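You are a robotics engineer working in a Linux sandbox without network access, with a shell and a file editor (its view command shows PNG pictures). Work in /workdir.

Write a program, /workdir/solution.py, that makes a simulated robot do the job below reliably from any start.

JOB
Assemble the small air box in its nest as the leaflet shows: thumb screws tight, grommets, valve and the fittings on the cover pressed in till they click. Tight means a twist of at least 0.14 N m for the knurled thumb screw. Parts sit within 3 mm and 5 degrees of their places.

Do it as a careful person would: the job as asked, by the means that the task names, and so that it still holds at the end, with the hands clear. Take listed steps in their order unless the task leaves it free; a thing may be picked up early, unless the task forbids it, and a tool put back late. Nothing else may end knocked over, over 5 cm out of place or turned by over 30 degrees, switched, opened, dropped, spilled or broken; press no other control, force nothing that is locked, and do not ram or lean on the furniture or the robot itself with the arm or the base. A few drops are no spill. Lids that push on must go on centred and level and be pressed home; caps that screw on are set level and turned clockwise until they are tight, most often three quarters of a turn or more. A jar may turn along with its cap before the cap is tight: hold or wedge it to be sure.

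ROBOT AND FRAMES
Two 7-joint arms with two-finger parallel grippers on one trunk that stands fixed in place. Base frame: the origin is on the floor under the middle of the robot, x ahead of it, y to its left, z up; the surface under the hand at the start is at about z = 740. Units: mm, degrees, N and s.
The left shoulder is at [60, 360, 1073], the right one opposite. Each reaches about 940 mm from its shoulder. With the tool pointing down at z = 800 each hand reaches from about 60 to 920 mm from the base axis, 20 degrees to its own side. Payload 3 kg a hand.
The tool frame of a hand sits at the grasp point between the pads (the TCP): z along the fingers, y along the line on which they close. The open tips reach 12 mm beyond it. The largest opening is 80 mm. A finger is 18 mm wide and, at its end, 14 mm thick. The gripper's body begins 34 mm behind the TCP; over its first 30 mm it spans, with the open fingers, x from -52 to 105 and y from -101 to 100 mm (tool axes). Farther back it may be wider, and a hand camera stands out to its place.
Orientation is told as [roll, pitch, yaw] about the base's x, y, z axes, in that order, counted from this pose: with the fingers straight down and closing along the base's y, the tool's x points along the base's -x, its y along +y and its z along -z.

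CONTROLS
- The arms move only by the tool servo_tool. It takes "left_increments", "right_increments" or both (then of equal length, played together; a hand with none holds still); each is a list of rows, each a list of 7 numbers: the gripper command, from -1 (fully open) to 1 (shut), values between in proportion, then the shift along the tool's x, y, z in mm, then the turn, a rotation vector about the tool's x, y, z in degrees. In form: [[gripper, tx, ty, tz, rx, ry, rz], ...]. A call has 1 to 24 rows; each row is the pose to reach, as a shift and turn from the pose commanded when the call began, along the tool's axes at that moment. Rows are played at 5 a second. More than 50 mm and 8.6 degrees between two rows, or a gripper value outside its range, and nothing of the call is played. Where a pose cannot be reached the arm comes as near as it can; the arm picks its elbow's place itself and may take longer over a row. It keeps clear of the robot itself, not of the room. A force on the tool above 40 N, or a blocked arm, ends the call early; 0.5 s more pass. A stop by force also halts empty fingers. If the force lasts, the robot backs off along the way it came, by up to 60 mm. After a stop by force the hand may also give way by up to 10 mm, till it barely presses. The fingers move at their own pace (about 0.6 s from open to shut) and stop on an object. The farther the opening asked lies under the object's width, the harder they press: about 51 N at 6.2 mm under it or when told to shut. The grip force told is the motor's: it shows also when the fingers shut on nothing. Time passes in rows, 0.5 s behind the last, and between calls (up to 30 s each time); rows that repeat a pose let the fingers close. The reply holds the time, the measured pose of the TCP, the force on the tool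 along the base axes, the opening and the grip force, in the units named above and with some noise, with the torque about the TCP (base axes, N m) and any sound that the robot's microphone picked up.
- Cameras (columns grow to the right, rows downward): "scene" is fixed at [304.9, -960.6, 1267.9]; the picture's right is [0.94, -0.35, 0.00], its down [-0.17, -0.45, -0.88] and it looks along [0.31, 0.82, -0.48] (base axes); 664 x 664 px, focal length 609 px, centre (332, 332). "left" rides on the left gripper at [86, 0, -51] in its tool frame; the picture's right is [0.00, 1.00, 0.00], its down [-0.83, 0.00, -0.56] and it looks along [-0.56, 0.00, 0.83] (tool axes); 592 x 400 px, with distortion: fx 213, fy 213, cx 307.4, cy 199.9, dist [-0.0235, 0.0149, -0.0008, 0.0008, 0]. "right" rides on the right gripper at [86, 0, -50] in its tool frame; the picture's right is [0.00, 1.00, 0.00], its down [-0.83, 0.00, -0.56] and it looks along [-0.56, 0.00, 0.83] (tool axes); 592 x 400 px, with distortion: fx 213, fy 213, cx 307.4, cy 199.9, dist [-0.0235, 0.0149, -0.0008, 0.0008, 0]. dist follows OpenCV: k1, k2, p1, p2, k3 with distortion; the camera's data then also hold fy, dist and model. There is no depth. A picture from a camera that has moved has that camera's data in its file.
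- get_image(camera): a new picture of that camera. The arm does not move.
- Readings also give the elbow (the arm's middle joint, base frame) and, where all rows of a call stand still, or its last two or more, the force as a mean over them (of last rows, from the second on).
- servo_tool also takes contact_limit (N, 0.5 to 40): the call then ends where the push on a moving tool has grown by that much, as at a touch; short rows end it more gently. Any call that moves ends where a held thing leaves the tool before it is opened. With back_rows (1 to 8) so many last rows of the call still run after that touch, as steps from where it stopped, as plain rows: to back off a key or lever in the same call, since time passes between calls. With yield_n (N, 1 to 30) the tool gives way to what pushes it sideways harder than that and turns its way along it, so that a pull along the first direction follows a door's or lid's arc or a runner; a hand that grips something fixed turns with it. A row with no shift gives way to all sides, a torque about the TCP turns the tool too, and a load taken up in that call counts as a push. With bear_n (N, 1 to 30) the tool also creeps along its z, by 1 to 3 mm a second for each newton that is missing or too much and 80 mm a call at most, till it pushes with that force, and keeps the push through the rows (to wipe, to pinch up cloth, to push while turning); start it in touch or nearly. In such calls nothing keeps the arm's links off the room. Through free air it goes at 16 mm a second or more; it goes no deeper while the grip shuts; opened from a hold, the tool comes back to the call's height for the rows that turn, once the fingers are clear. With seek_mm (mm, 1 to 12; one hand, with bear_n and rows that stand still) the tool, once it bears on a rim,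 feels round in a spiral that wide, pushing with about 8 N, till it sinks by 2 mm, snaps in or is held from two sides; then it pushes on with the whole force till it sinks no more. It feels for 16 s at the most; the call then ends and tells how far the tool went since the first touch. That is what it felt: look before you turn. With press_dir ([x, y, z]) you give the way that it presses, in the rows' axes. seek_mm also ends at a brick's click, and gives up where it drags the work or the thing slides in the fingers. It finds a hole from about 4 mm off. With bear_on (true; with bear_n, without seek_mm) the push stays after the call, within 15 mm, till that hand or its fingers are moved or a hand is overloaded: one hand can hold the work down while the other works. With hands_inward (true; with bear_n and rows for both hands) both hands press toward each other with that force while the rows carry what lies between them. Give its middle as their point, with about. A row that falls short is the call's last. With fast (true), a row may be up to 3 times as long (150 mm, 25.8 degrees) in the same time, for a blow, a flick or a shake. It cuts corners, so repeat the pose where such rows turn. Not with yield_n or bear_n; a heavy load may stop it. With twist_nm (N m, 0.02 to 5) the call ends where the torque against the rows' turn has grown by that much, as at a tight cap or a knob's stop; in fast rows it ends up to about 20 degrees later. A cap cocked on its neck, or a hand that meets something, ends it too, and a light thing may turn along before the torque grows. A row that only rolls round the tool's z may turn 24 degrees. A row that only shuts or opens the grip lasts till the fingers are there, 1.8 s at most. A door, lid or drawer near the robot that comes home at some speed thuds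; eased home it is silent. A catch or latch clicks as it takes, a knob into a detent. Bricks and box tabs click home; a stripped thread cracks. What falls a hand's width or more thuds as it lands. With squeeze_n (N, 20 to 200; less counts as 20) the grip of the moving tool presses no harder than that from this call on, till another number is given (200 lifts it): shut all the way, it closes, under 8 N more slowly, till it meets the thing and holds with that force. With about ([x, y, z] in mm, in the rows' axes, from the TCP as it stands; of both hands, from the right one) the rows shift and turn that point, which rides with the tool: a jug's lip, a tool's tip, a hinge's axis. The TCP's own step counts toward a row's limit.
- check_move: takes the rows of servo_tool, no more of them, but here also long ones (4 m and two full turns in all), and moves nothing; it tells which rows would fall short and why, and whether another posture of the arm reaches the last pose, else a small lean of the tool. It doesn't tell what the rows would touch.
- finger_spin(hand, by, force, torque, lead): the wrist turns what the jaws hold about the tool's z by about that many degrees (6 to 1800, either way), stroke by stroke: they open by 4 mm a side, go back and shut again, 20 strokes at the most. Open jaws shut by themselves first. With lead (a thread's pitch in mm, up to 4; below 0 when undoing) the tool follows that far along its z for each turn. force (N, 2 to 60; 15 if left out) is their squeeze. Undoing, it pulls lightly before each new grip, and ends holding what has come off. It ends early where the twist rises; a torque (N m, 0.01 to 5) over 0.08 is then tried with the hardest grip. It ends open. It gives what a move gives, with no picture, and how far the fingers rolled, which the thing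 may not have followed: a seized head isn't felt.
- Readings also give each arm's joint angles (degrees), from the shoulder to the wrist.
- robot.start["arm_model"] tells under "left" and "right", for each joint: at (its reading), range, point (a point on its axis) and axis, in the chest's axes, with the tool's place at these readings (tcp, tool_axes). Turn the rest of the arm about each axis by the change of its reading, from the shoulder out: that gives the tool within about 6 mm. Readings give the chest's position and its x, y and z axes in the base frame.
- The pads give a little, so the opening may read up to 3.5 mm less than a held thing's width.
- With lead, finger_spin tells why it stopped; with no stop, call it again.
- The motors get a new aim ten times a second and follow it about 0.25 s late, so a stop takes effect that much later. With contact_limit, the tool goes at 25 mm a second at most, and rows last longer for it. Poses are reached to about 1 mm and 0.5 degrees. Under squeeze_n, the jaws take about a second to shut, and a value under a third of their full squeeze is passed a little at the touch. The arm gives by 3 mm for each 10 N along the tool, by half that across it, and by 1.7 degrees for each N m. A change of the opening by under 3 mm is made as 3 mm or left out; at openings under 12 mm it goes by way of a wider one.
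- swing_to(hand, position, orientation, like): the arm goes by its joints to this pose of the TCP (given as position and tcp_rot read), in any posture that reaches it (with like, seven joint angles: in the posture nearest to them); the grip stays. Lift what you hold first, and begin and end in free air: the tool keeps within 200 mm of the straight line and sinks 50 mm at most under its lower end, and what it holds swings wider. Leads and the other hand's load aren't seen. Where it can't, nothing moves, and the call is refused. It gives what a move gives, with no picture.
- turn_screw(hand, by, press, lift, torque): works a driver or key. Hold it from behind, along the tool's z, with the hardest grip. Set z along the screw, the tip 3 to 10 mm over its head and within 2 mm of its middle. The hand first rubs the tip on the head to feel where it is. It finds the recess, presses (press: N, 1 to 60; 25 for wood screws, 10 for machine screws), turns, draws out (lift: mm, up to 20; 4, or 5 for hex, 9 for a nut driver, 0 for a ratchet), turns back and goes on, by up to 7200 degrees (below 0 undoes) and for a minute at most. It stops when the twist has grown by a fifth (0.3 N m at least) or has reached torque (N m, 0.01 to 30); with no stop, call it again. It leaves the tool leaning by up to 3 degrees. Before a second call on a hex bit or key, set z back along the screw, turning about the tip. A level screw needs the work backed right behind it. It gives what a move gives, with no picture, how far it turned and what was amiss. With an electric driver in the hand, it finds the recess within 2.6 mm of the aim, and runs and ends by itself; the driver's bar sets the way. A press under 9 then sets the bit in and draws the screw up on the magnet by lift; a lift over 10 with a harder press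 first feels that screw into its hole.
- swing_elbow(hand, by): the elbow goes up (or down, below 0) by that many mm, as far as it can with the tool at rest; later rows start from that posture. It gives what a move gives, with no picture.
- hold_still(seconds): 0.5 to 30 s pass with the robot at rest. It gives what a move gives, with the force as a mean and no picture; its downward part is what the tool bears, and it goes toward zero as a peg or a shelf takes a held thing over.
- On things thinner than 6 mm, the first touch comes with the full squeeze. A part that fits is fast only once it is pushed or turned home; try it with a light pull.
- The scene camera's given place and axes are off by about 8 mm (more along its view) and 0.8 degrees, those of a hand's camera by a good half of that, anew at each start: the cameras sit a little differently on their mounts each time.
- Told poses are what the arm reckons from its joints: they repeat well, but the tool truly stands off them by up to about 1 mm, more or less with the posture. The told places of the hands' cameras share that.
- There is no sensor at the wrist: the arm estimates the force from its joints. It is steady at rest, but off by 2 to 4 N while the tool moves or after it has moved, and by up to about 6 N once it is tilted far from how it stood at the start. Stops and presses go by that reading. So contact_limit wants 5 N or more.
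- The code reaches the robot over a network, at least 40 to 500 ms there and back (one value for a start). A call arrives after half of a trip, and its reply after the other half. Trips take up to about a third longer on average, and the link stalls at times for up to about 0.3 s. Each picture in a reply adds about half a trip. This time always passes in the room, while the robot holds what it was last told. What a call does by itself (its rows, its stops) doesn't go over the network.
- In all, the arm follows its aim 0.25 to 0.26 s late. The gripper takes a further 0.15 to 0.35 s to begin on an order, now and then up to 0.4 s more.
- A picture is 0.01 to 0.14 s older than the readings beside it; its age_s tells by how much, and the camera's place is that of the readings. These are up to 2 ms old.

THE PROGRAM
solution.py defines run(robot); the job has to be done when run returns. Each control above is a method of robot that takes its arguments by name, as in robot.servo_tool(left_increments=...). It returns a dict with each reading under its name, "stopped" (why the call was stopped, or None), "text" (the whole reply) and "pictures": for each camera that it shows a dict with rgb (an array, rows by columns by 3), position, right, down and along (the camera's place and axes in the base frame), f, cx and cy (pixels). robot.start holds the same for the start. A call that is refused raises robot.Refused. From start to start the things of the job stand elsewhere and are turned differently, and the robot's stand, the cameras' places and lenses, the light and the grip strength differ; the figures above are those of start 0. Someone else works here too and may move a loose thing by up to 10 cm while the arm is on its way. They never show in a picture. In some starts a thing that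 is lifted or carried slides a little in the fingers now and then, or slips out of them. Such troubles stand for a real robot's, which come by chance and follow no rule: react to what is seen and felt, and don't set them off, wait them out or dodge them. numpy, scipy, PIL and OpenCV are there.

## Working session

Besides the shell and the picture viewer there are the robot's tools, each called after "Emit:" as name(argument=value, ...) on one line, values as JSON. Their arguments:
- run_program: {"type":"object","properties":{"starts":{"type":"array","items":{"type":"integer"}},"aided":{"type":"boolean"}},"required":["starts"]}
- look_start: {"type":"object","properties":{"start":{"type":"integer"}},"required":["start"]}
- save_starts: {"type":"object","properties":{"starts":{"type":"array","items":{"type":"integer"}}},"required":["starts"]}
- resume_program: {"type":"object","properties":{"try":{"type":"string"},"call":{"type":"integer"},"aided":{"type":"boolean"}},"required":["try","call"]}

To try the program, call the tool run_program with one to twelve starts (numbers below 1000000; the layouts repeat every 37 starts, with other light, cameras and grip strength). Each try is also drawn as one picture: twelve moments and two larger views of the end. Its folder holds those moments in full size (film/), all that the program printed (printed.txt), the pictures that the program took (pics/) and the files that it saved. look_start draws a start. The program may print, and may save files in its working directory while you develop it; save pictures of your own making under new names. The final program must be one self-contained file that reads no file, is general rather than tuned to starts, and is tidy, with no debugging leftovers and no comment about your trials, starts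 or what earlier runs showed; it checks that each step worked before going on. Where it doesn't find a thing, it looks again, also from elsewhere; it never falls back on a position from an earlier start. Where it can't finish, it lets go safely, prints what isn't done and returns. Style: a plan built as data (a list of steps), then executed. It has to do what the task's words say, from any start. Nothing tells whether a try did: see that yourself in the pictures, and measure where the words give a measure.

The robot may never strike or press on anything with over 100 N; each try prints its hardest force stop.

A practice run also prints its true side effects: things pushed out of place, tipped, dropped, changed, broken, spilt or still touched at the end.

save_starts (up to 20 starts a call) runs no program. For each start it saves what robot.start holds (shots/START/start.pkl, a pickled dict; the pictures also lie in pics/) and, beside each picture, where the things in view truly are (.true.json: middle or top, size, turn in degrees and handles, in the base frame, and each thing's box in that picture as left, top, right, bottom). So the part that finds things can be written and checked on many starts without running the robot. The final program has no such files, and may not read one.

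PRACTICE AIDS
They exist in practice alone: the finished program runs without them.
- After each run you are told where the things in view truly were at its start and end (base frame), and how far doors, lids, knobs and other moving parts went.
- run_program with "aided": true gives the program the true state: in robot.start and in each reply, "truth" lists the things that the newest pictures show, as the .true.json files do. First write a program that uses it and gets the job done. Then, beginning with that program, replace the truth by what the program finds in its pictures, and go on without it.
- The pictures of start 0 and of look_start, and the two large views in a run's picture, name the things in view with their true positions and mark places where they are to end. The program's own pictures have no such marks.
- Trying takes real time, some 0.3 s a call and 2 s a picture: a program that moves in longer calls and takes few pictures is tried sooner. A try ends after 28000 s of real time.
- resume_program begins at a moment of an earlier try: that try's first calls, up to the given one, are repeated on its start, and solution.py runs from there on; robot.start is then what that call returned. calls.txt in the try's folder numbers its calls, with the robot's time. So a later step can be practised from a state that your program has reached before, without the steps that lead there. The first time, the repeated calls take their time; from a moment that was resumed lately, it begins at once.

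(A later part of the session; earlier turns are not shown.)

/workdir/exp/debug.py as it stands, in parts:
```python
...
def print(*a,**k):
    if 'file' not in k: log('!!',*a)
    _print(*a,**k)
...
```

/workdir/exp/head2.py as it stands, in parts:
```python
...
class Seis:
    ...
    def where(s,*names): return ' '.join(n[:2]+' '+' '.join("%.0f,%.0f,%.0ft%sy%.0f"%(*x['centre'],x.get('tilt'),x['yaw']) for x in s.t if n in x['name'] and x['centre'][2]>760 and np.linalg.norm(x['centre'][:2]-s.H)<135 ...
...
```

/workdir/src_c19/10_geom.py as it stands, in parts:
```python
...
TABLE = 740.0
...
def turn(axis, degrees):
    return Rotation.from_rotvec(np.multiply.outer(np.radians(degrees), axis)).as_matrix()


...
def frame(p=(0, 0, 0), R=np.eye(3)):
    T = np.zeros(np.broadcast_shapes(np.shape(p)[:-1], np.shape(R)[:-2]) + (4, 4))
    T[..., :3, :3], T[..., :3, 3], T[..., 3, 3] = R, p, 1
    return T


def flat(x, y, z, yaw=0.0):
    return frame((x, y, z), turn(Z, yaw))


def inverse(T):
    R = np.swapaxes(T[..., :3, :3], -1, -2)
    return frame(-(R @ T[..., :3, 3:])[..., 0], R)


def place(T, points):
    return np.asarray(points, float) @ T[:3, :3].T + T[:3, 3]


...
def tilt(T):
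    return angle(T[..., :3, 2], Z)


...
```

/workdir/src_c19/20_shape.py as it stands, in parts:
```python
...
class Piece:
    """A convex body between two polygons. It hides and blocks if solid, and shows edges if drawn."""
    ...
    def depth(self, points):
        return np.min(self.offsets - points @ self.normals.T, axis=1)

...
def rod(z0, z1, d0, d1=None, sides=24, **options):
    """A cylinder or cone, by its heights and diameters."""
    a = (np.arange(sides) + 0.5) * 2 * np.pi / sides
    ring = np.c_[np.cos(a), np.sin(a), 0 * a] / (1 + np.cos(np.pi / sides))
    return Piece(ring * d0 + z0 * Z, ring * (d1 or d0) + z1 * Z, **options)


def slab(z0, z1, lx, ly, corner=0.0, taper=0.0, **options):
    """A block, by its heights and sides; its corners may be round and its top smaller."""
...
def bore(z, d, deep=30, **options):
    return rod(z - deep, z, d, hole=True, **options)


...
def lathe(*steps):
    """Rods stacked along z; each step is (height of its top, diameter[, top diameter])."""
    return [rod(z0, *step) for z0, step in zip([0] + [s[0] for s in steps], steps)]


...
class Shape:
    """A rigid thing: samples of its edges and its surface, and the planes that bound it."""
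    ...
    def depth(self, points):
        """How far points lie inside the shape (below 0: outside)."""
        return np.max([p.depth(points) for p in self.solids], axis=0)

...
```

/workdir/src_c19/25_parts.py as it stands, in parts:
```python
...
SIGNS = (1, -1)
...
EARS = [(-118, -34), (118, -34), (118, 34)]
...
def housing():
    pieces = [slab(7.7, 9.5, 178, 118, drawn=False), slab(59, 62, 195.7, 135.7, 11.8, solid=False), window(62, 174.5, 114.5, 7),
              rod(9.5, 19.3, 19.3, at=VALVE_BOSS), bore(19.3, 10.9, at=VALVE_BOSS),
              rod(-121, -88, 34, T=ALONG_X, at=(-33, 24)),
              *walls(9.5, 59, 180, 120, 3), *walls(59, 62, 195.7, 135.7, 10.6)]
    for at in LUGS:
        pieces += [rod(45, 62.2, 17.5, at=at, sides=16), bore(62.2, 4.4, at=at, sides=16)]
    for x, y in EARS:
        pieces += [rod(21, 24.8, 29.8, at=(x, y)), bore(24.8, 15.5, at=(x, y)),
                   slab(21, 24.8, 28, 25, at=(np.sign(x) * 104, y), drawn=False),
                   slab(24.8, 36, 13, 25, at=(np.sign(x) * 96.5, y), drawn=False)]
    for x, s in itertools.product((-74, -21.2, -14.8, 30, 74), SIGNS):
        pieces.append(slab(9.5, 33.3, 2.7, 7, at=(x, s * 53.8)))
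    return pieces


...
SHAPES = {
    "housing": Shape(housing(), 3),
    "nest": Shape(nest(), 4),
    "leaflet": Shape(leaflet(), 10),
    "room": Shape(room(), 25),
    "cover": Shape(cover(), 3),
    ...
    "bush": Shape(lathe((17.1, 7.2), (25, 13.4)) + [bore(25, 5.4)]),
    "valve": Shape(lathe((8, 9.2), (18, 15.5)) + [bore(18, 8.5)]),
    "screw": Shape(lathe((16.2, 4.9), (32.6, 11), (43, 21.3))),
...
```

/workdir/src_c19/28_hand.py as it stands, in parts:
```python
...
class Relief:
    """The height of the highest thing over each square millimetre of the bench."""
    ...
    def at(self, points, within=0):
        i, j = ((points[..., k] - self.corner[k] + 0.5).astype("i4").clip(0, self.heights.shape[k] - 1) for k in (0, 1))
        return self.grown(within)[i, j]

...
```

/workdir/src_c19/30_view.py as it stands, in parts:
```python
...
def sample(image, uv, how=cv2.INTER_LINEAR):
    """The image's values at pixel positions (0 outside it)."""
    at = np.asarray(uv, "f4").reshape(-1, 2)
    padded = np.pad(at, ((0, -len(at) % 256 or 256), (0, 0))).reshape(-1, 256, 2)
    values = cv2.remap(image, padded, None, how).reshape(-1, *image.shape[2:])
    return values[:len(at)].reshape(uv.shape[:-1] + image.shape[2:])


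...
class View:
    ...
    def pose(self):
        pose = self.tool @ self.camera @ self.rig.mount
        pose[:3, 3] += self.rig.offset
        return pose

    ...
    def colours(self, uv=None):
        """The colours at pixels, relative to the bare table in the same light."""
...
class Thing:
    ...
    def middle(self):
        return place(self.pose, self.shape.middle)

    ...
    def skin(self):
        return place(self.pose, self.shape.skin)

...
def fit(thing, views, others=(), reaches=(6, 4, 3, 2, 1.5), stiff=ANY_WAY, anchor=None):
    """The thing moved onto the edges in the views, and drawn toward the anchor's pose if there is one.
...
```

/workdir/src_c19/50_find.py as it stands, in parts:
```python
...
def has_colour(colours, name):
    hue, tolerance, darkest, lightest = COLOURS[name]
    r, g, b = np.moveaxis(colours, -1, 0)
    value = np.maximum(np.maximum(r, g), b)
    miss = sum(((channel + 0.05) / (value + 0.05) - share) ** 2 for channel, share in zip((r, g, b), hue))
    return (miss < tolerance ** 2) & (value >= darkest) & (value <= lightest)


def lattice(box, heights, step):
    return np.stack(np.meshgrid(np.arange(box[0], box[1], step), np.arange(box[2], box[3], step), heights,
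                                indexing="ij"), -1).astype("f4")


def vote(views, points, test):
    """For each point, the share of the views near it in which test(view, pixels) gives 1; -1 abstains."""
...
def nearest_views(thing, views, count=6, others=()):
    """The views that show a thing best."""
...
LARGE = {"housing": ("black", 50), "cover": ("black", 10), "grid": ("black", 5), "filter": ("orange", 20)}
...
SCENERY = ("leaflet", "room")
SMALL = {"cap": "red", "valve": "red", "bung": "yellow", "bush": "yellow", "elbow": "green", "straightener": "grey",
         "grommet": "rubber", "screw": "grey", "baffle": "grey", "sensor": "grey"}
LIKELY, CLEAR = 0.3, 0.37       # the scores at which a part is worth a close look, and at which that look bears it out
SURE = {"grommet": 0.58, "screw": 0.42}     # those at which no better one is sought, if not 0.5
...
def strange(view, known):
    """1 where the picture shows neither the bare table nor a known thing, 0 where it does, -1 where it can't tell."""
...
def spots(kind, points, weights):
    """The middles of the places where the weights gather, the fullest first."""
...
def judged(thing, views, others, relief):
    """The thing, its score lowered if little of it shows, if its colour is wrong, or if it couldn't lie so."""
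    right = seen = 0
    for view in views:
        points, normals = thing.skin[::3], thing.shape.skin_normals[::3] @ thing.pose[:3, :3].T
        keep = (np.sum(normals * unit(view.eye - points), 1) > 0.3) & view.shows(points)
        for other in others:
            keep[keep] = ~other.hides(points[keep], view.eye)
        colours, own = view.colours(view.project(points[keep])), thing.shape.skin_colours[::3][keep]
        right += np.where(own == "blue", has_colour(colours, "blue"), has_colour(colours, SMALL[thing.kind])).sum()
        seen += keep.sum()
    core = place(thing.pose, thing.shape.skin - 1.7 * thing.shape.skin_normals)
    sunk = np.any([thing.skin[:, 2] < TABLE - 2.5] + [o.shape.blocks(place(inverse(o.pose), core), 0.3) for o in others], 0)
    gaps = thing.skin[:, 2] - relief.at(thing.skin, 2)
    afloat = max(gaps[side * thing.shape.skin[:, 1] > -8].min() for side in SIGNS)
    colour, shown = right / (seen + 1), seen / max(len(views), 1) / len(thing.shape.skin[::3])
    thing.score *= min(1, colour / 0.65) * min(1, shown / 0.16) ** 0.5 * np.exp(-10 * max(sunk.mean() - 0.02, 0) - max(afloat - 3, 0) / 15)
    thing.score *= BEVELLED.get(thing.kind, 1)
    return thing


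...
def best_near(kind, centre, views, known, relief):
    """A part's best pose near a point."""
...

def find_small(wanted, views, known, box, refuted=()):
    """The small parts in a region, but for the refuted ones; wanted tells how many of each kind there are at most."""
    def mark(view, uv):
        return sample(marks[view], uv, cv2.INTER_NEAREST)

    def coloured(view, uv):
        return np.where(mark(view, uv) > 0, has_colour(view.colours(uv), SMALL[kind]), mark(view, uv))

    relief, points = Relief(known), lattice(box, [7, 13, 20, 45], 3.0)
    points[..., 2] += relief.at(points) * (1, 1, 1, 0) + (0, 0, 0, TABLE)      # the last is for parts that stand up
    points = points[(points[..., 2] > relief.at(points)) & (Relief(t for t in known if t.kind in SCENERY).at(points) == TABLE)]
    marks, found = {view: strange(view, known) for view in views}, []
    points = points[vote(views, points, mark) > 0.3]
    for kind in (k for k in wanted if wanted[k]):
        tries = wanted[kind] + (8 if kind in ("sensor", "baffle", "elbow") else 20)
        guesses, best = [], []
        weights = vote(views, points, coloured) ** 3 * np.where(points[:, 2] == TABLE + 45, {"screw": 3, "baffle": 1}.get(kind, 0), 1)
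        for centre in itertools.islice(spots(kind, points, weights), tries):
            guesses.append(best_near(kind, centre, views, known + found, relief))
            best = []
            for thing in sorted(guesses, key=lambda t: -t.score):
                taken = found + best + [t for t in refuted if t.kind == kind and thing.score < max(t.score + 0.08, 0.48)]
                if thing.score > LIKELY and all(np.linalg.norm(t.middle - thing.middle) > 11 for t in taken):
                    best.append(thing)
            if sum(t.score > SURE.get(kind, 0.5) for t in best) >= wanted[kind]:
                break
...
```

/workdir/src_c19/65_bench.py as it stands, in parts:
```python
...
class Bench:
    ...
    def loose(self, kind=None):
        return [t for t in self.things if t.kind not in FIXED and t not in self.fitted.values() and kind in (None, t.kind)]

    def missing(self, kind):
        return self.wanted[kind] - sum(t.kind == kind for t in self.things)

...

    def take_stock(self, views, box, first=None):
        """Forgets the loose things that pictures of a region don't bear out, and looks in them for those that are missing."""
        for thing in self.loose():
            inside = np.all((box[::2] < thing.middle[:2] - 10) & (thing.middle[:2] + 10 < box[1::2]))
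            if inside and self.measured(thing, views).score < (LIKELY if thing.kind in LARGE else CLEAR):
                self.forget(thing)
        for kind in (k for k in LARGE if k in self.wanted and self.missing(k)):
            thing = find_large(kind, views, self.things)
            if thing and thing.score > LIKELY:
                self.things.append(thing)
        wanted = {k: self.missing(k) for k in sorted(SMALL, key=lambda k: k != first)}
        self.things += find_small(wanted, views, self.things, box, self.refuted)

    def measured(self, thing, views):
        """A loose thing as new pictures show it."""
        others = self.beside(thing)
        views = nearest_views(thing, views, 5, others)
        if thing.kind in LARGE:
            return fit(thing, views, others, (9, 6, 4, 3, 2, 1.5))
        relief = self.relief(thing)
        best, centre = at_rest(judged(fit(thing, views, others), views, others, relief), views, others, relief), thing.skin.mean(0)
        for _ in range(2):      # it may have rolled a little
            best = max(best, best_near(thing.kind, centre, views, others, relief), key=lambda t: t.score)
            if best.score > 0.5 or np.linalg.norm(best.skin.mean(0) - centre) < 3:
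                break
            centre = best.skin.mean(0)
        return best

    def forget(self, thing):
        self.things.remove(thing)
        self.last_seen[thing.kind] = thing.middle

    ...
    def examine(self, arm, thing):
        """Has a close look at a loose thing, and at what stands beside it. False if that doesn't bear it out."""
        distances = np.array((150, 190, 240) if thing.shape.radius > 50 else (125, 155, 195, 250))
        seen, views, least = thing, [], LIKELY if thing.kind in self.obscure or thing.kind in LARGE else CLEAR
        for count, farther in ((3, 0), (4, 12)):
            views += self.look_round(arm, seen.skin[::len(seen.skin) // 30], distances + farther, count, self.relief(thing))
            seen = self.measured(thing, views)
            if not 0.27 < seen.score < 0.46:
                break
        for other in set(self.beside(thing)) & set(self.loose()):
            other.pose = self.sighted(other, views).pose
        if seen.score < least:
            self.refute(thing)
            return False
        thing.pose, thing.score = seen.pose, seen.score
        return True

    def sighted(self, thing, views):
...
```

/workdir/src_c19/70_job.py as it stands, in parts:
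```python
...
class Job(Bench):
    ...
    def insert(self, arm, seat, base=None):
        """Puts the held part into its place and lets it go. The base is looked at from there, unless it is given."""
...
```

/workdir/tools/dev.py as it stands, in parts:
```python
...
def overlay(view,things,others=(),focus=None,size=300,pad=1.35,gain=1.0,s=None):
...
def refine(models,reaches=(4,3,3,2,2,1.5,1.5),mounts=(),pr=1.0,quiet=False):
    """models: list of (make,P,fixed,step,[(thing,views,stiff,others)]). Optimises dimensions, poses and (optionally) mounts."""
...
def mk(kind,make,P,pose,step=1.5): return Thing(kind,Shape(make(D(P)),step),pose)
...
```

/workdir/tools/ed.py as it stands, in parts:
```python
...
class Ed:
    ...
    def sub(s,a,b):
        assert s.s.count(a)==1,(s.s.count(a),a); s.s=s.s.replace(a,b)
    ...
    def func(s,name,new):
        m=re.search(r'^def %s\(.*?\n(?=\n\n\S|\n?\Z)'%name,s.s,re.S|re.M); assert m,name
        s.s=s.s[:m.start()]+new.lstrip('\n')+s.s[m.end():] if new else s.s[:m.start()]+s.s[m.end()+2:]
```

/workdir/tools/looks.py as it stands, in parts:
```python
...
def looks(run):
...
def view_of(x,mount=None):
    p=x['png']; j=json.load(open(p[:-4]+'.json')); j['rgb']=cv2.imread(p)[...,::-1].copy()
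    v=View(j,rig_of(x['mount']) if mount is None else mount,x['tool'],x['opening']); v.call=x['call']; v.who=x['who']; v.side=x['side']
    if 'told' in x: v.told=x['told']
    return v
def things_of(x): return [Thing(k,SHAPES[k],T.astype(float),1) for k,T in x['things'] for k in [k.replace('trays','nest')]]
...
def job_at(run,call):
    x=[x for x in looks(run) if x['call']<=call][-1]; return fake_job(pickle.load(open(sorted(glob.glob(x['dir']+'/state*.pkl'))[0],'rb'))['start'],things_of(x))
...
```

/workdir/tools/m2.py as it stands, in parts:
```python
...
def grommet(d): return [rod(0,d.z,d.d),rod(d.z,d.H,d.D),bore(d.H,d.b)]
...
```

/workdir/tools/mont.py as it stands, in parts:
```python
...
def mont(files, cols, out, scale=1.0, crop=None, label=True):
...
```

View /workdir/v/b.png

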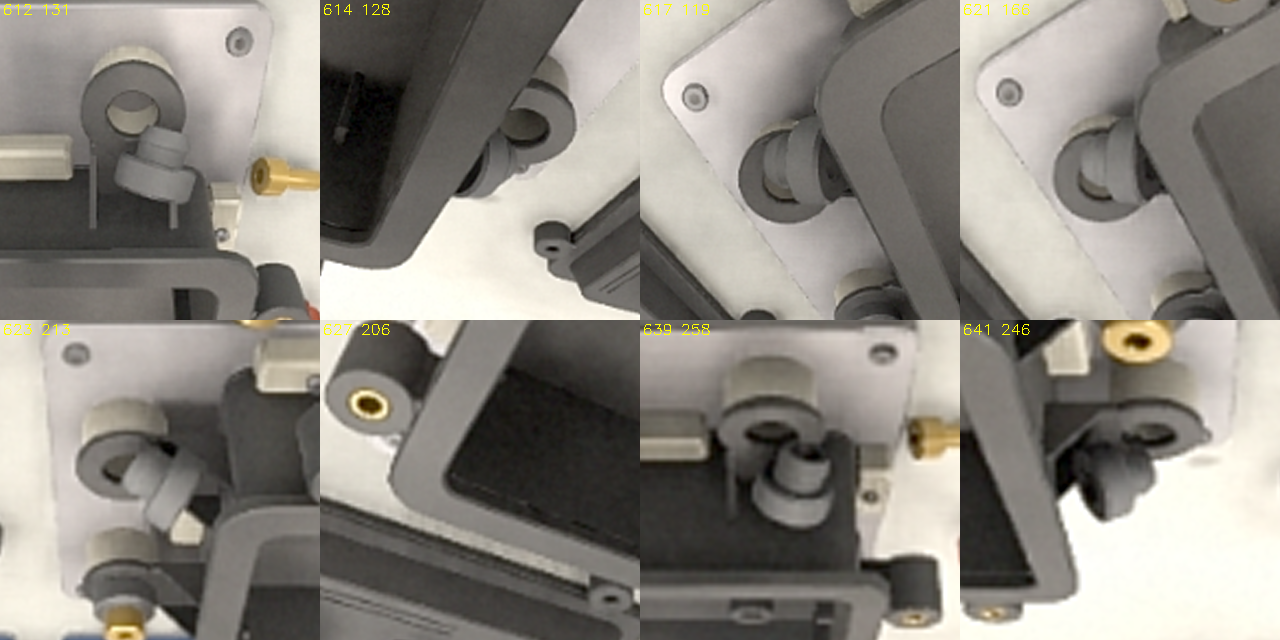

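```bash
cd /workdir && export OMP_NUM_THREADS=1 && cat > /tmp/rib.py <<'E'
import sys; sys.path.insert(0,'/workdir/tools')
from looks import *
A=[x for x in looks('074_start177') if 612<=x['call']<=641]; V=[view_of(x) for x in A]; H=[t for t in things_of(A[0]) if t.kind=='housing'][0]
def make(p):
    out=[]
    for (x,y) in EARS:
        for s in SIGNS:
            sg=np.sign(x)
            tri=np.array([(90,24.8,0),(90+p.L,24.8,0),(90,24.8+p.H,0)],float)
            T=flat(0,y+s*p.Y,0,0 if sg>0 else 180)@frame(R=turn(X,90))
            out.append(Piece(tri-p.t/2*Z,tri+p.t/2*Z,T=T))
    return out
P=dict(L=20.,H=17.,Y=11.,t=2.)
t=mk('rib',make,P,H.pose)
refine([(make,P,(),1.5,[(t,V,[1e9]*6,[Thing('h',Shape([slab(7.7,62,180,120),slab(59,62,195.7,135.7,11.8)]),H.pose)])])],reaches=(5,4,3,3,2,2,1.5),pr=0.2)
f=Thing('grommet',SHAPES['grommet'],H.pose@flat(108,-34,20))
mont([overlay(v,[t],[Thing('h',Shape([slab(7.7,62,180,120),slab(59,62,195.7,135.7,11.8)]),H.pose)],focus=f,size=320,pad=2.8,gain=1.6) for v in V if v.call in(612,623,639,641)],4,'v/b.png',1)
E
python3 /tmp/rib.py
```

```text
Traceback (most recent call last):
  File "/tmp/rib.py", line 15, in <module>
    refine([(make,P,(),1.5,[(t,V,[1e9]*6,[Thing('h',Shape([slab(7.7,62,180,120),slab(59,62,195.7,135.7,11.8)]),H.pose)])])],reaches=(5,4,3,3,2,2,1.5),pr=0.2)
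    ~~~~~~^^^^^^^^^^^^^^^^^^^^^^^^^^^^^^^^^^^^^^^^^^^^^^^^^^^^^^^^^^^^^^^^^^^^^^^^^^^^^^^^^^^^^^^^^^^^^^^^^^^^^^^^^^^^^^^^^^^^^^^^^^^^^^^^^^^^^^^^^^^^^^^^^^^
  File "/workdir/tools/dev.py", line 62, in refine
    for t,vs,s,o in inst: t.shape=sh; t.score=fit(t,vs,o,(1.5,),s).score
                                              ~~~^^^^^^^^^^^^^^^^^
  File "/workdir/src/30_view.py", line 209, in fit
    x = robust_solve(J, offsets, weights * strength, max(0.7 * reach, 1.0), stiff, wish)
  File "/workdir/src/30_view.py", line 170, in robust_solve
    x = np.linalg.solve(J.T @ (J * w[:, None]) + np.diag(prior), J.T @ (w * offsets) + prior * wish)
                                                                                       ~~~~~~^~~~~~
TypeError: can't multiply sequence by non-int of type 'float'
```

View /workdir/v/b.png

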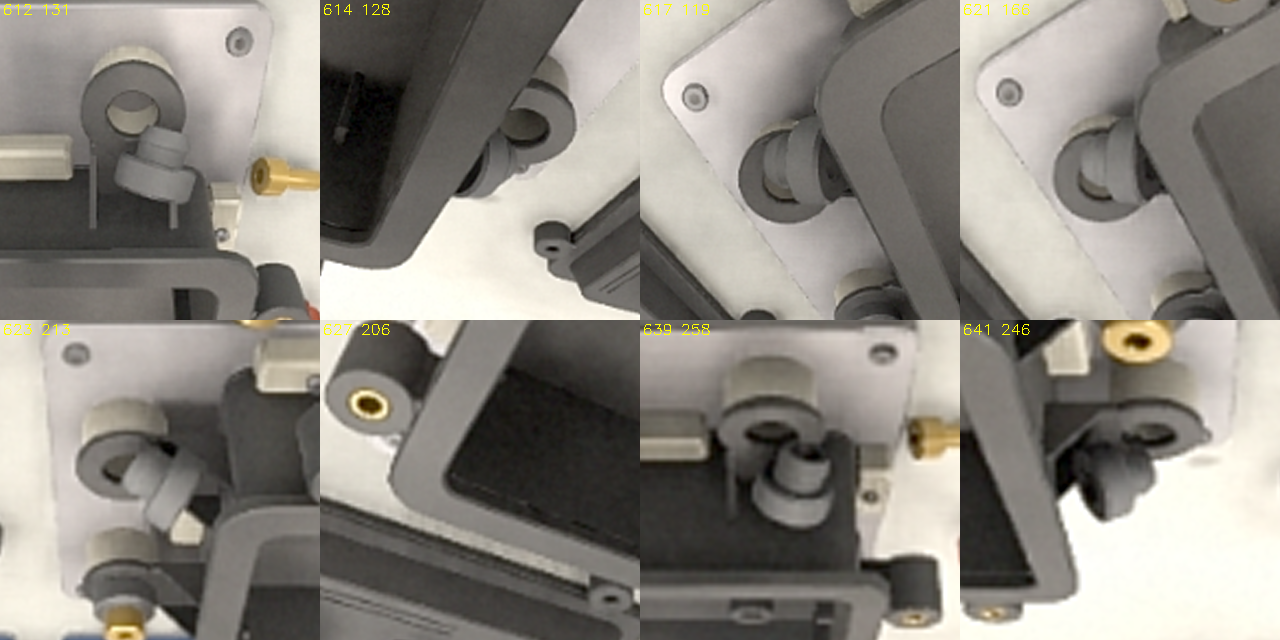

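```bash
cd /workdir && export OMP_NUM_THREADS=1 && sed -i 's/\[1e9\]\*6/np.full(6,1e9)/' /tmp/rib.py && python3 /tmp/rib.py
```

```text
rib L=14.8 H=14.8 Y=13.1 t=0.1
    [560.1  -50.35 740.  ] mid [560.1  -50.35 772.22] yaw -90.0 tilt 0.0 score 0.47
median off 0.65
```

View /workdir/v/b.png

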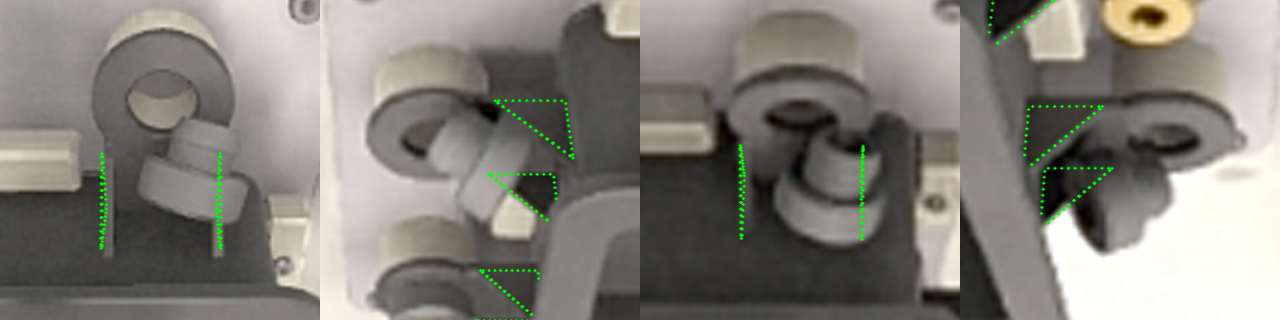

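```bash
cd /workdir && export OMP_NUM_THREADS=1 && cat > /tmp/e1.py <<'E'
import sys; sys.path.insert(0,'/workdir/tools')
from ed import Ed
with Ed('src/25_parts.py') as e:
    e.sub('''    for x, y in EARS:
        pieces += [rod(21, 24.8, 29.8, at=(x, y)), bore(24.8, 15.5, at=(x, y)),
                   slab(21, 24.8, 28, 25, at=(np.sign(x) * 104, y), drawn=False),
                   slab(24.8, 36, 13, 25, at=(np.sign(x) * 96.5, y), drawn=False)]
''','''    for x, y in EARS:
        rib, upright = np.array([(90, 24.8, 0), (106, 24.8, 0), (90, 40.5, 0)]), frame(R=turn(Z, 180 * (x < 0)) @ turn(X, 90))
        pieces += [rod(21, 24.8, 29.8, at=(x, y)), bore(24.8, 15.5, at=(x, y)),
                   slab(21, 24.8, 28, 25, at=(np.sign(x) * 104, y), drawn=False),
                   *(Piece(rib - Z, rib + Z, T=flat(0, y + 12 * s, 0) @ upright, drawn=False) for s in SIGNS)]
''')
    e.sub('''    "valve": Shape(''','''    "bushed grommet": Shape(lathe((10.1, 13), (18, 21.6)) + [rod(18, 26.5, 13.4, colour="yellow"), bore(26.5, 5.4)]),
    "valve": Shape(''')
with Ed('src/50_find.py') as e:
    e.sub('''        right += np.where(own == "blue", has_colour(colours, "blue"), has_colour(colours, SMALL[thing.kind])).sum()
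''','''        right += sum(has_colour(colours[own == name], name or SMALL[thing.kind]).sum() for name in set(own))
''')
    e.sub('''        tries = wanted[kind] + (8 if kind in ("sensor", "baffle", "elbow") else 20)
''','')
    e.sub('itertools.islice(spots(kind, points, weights), tries)','itertools.islice(spots(kind, points, weights), wanted[kind] + 20)')
    e.sub('''def find_small(''','''def with_bush(grommet, views, others):
    """A grommet that has sprung from its ear may still bear its bush, whose head looks much like its own stem."""
    head = turn(Z, np.arange(0, 360, 45)) @ (4, 0, 22.5)
    for pose in (grommet.pose, grommet.pose @ frame(28.1 * Z, turn(Y, 180))):
        if vote(views, place(pose, head), lambda view, uv: has_colour(view.colours(uv), "yellow")).mean() > 0.35:
            pair = fit(Thing("grommet", SHAPES["bushed grommet"], pose), views, others, (3, 2, 1.5))
            if pair.score > 0.8 * grommet.score:
                return pair
    return grommet


def comb(kind, views, known, box):
    """The best fits of a part all over the large things, against which it may not stand out."""
    relief, points = Relief(known), lattice(box, [8], 13).reshape(-1, 3)
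    points = points[Relief(t for t in known if t.kind in LARGE).at(points, 10) > TABLE]
    points[:, 2] += relief.at(points)
    return [best_near(kind, point, views, known, relief) for point in points]


def find_small(''')
E
python3 /tmp/e1.py && cat > /tmp/comb.py <<'E'
import sys; sys.path.insert(0,'/workdir/tools')
from looks import *
def test(run,c0,c1,kind,true):
    A=[x for x in looks(run) if c0<=x['call']<=c1]; V=[view_of(x) for x in A]; K=things_of(A[-1]); true=np.array(true)
    box=(true[0]-150,true[0]+150,true[1]-150,true[1]+150); t0=time.process_time()
    F=sorted(comb(kind,V,K,box),key=lambda t:-t.score); print(run,kind,len(V),'views',len(F),'pts %.0fs'%(time.process_time()-t0)); out=[]
    for f in F:
        if all(np.linalg.norm(f.middle-o.middle)>8 for o in out): out.append(f)
    for f in out[:6]: print('  ',f.middle.round(),'t%.0f s%.2f'%(tilt(f.pose),f.score),'d%.0f'%np.linalg.norm(f.middle-true))
a=sys.argv[1]
if a=='1': test('074_start177',617,641,'grommet',(518,-159,775))
if a=='2': test('074_start174',1180,1220,'bush',(516,270,770))
E
python3 /tmp/comb.py 1 & python3 /tmp/comb.py 2; wait; . tools/L.sh; L 074_start177 600 650; L 074_start174 1150 1230
```

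```text
074_start174 bush 20 views 254 pts 56s
   [516. 270. 769.] t80 s0.43 d1
   [429. 339. 769.] t82 s0.28 d112
   [472. 322. 769.] t80 s0.27 d68
   [497. 268. 766.] t80 s0.27 d20
   [565. 333. 767.] t90 s0.27 d80
   [483. 343. 769.] t80 s0.27 d81
074_start177 grommet 9 views 300 pts 59s
   [ 518. -160.  774.] t67 s0.51 d1
   [634. -55. 761.] t124 s0.41 d156
   [633. -70. 761.] t125 s0.39 d147
   [632. -81. 759.] t124 s0.38 d139
   [633. -23. 760.] t129 s0.36 d178
   [633. -31. 761.] t127 s0.34 d173
[600 901s]     feel 3.1 z781.6 xy[-0.3 -0.4] touch
[602 904s]   released at [119.5 -34.4  21.8] tilt 0.1
[603 904s]       truth insert bu z746y-100 z771y165 z771y-75 gr 775 766 766 sc  co  ho 
[604 904s]       truth  bu z746y-100 z771y165 z771y-75 gr 775 766 766 sc  co  ho 
[604 904s] STEP 4 press grommet try 2 cpu 109
[604 904s]   stance right d0y90
[608 913s]     feel 16.0 z799.0 xy[1.  0.5] touch
[617 928s]   measured grommet[ 528.5 -169.1  768.9] t0 s0.16 local [118.7 -31.6  28.9] moved 3.5 0 (was s0.55)
[617 928s]     sighted cover [ 0.4  0.  -0.1] 0.0 s0.63 n3
[617 928s]   REFUTED grommet[ 525.8 -169.9  770.8] t0 s0.55
[617 928s] !! press (grommet): the grommet does not sit as deep as it should
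[619 930s]       truth  bu z746y-100 z771y165 z771y-75 gr 775 766 766 sc  co  ho 
[619 930s] STEP 3 fit_part grommet try 1 cpu 111
[619 930s]   look over [ 376.  676. -320.  -20.]
[641 957s]   measured cover[ 523.8 -299.1  769.3] t0 s0.64 local [248.7 -36.4  29.3] moved 0.5 0 (was s0.64)
[641 957s]   measured valve[446.4 -53.5 749. ] t0 s0.54 local [   3.1 -113.7    9. ] moved 0.4 0 (was s0.73)
[641 957s]   measured bush[ 468.9 -132.2  745.7] t80 s0.66 local [ 81.8 -91.3   5.7] moved 0.6 1 (was s0.56)
[641 957s]   stock(8 views): grommet[633.7 -54.2 761.3] t125 s0.40 | missing []
[649 976s]   measured grommet[633.1 -60.1 758.5] t91 s0.26 local [ 9.8 73.  18.5] moved 6.5 34 (was s0.40)
[649 976s]   REFUTED grommet[633.7 -54.2 761.3] t125 s0.40
[649 976s]   look over [ 440.  740. -200.  100.]
[1152 2201s]     load [-0.1 -0.4 -0.5] [-0.2 -1.  -0.1] s0.55 w19.1 gf17.4
[1152 2201s]     sighted housing [0.7 1.3 0.7] -0.2 s0.66 n1
[1156 2207s]     feel 0.3 z790.1 xy[ 0.5 -0.2] 
[1158 2210s]     feel 0.8 z781.3 xy[0.  0.5] 
[1160 2213s]   released at [-119.9  -32.9   20. ] tilt 0.0
[1161 2213s]       truth insert bu  gr 767 sc  co  ho 560,50
[1161 2213s] STEP 2 press grommet try 3 cpu 273
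[1161 2213s]   stance left d0y-90
[1165 2225s]     feel 5.5 z788.5 xy[ 0.1 -0.1] touch
[1166 2225s]      heard snap
[1166 2228s]     bear(30, 8) d[ 0.7 -0.4 -1.4] z787.1 F[-9.4  4.9 29.7]
[1168 2229s]       truth  bu  gr 766 sc  co  ho 560,50
[1168 2229s] STEP 7 fit_part bush try 1 cpu 273
[1180 2254s]   measured bush[477.1 232.8 751.7] t34 s0.01 local [-183.3  -82.8   11.7] moved 13.1 98 (was s0.58)
[1180 2254s]   REFUTED bush[472.6 220.8 749.4] t103 s0.58
[1180 2254s]   look over [323. 623.  71. 371.]
[1198 2280s]   measured filter[497.7 306.9 758.4] t0 s0.66 local [-257.3  -62.2   18.4] moved 0.2 0 (was s0.74)
[1198 2280s]   stock(8 views): | missing ['bush']
[1198 2280s]   look over [212. 510. 160. 460.]
[1214 2306s]   measured filter[497.3 306.9 758.3] t0 s0.65 local [-257.3  -62.6   18.3] moved 0.5 0 (was s0.74)
[1214 2306s]   stock(8 views): | missing ['bush']
[1214 2306s]   look over [440. 740. 160. 460.]
```

```bash
cd /workdir && export OMP_NUM_THREADS=1 && cat > /tmp/e2.py <<'E'
import sys; sys.path.insert(0,'/workdir/tools')
from ed import Ed
with Ed('src/50_find.py') as e:
    e.func('comb','''def comb(known, box):
    """Points all over the large things in a region, from its middle outward."""
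    points = lattice(box, [8], 13).reshape(-1, 3)
    points = points[np.argsort(np.linalg.norm(points - points.mean(0), axis=1))]
    points = points[Relief(t for t in known if t.kind in LARGE).at(points, 10) > TABLE]
    return points + Relief(known).at(points)[:, None] * Z
''')
    e.func('find_small','''def find_small(wanted, views, known, box, refuted=(), sought=None):
    """The small parts in a region, but for the refuted ones; wanted tells how many of each kind there are at most.
    If one kind is sought, it is also tried on the large things, where it may not stand out, and the others must show well."""
    def mark(view, uv):
        return sample(marks[view], uv, cv2.INTER_NEAREST)

    def coloured(view, uv):
        return np.where(mark(view, uv) > 0, has_colour(view.colours(uv), SMALL[kind]), mark(view, uv))

    def is_new(thing, taken):
        taken = taken + [t for t in refuted if t.kind == kind and thing.score < max(t.score + 0.08, 0.48)]
        return all(np.linalg.norm(t.middle - thing.middle) > 11 for t in taken)

    relief, points = Relief(known), lattice(box, [7, 13, 20, 45], 3.0)
    points[..., 2] += relief.at(points) * (1, 1, 1, 0) + (0, 0, 0, TABLE)      # the last is for parts that stand up
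    points = points[(points[..., 2] > relief.at(points)) & (Relief(t for t in known if t.kind in SCENERY).at(points) == TABLE)]
    marks, found = {view: strange(view, known) for view in views}, []
    points = points[vote(views, points, mark) > 0.3]
    for kind in sorted((k for k in wanted if wanted[k]), key=lambda k: k != sought):
        weights = vote(views, points, coloured) ** 3 * np.where(points[:, 2] == TABLE + 45, {"screw": 3, "baffle": 1}.get(kind, 0), 1)
        tries = [(centre, LIKELY if sought in (None, kind) else 0.45)
                 for centre in itertools.islice(spots(kind, points, weights), wanted[kind] + 20)]
        guesses, best = [], []
        for centre, least in tries + [(centre, CLEAR) for centre in comb(known, box) if kind == sought]:
            guesses += [t for t in [best_near(kind, centre, views, known + found, relief)] if t.score > least]
            best = []
            for thing in sorted(guesses, key=lambda t: -t.score):
                best += [thing] * is_new(thing, found + best)
            if sum(t.score > SURE.get(kind, 0.5) for t in best) >= wanted[kind]:
                break
        for thing in best[:wanted[kind]]:
            found.append(thing)
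            points = points[thing.shape.depth(place(inverse(thing.pose), points)) < -7]
    return found
''')
with Ed('src/65_bench.py') as e:
    e.sub('def take_stock(self, views, box, first=None):','def take_stock(self, views, box, sought=None):')
    e.sub('''        wanted = {k: self.missing(k) for k in sorted(SMALL, key=lambda k: k != first)}
        self.things += find_small(wanted, views, self.things, box, self.refuted)
''','''        self.things += find_small({k: self.missing(k) for k in SMALL}, views, self.things, box, self.refuted, sought)
''')
    e.sub('''            centre = best.skin.mean(0)
        return best
''','''            centre = best.skin.mean(0)
        return with_bush(best, views, others) if best.shape is SHAPES["grommet"] else best
''')
    e.sub('''        return self.wanted[kind] - sum(t.kind == kind for t in self.things)''','''        return max(self.wanted[kind] - sum(t.kind == kind for t in self.things), 0)''')
    e.sub('''        thing.pose, thing.score = seen.pose, seen.score
        return True
''','''        thing.shape, thing.pose, thing.score = seen.shape, seen.pose, seen.score
        for other in self.loose():      # two things can't be in one place
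            if other is not thing and thing.shape.depth(place(inverse(thing.pose), other.middle[None])) > 1:
                self.forget(other)
        return True
''')
E
python3 /tmp/e2.py && cat > /tmp/pair.py <<'E'
import sys; sys.path.insert(0,'/workdir/tools')
from looks import *
A=looks('074_start174')
import collections
groups=[];
for x in A:
    if 780<=x['call']<=1160:
        if x['who']=='look_round':
            if groups and x['call']-groups[-1][-1]['call']<5: groups[-1].append(x)
            else: groups.append([x])
ims=[]
for g in groups:
    j=job_at('074_start174',g[-1]['call']); V=[view_of(x) for x in g]
    for t in j.things:
        if t.kind=='grommet' and abs(t.middle[2]-766)>3 and min(np.linalg.norm(v.eye-t.middle) for v in V)<200:
            r=j.measured(t,V); print(g[0]['call'],len(V),t.middle.round(),'t%.0f'%tilt(t.pose),'->','PAIR' if r.shape is not t.shape else 'plain',r.middle.round(),'t%.0f s%.2f'%(tilt(r.pose),r.score))
            ims.append(overlay(nearest_views(r,V,1)[0],[r],size=250,pad=1.8,gain=1.5))
mont(ims[:10],5,'v/b.png',1)
E
python3 /tmp/pair.py
```

```text
781 9 [467. 231. 750.] t90 -> PAIR [469. 228. 750.] t94 s0.47
817 7 [360. -60. 752.] t98 -> PAIR [364. -63. 750.] t87 s0.48
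887 3 [520. 175. 780.] t131 -> PAIR [523. 173. 777.] t47 s0.53
917 2 [361. 100. 750.] t0 -> PAIR [367. 101. 751.] t107 s0.61
925 1 [361. 100. 750.] t0 -> plain [371.  98. 752.] t34 s0.48
930 3 [370.  98. 752.] t106 -> PAIR [367. 100. 751.] t103 s0.53
954 3 [520. 479. 750.] t90 -> PAIR [518. 482. 750.] t90 s0.44
1112 3 [361.  99. 748.] t0 -> plain [362. 101. 749.] t180 s0.60
1135 3 [520. 478. 751.] t106 -> plain [521. 471. 749.] t67 s0.50
```

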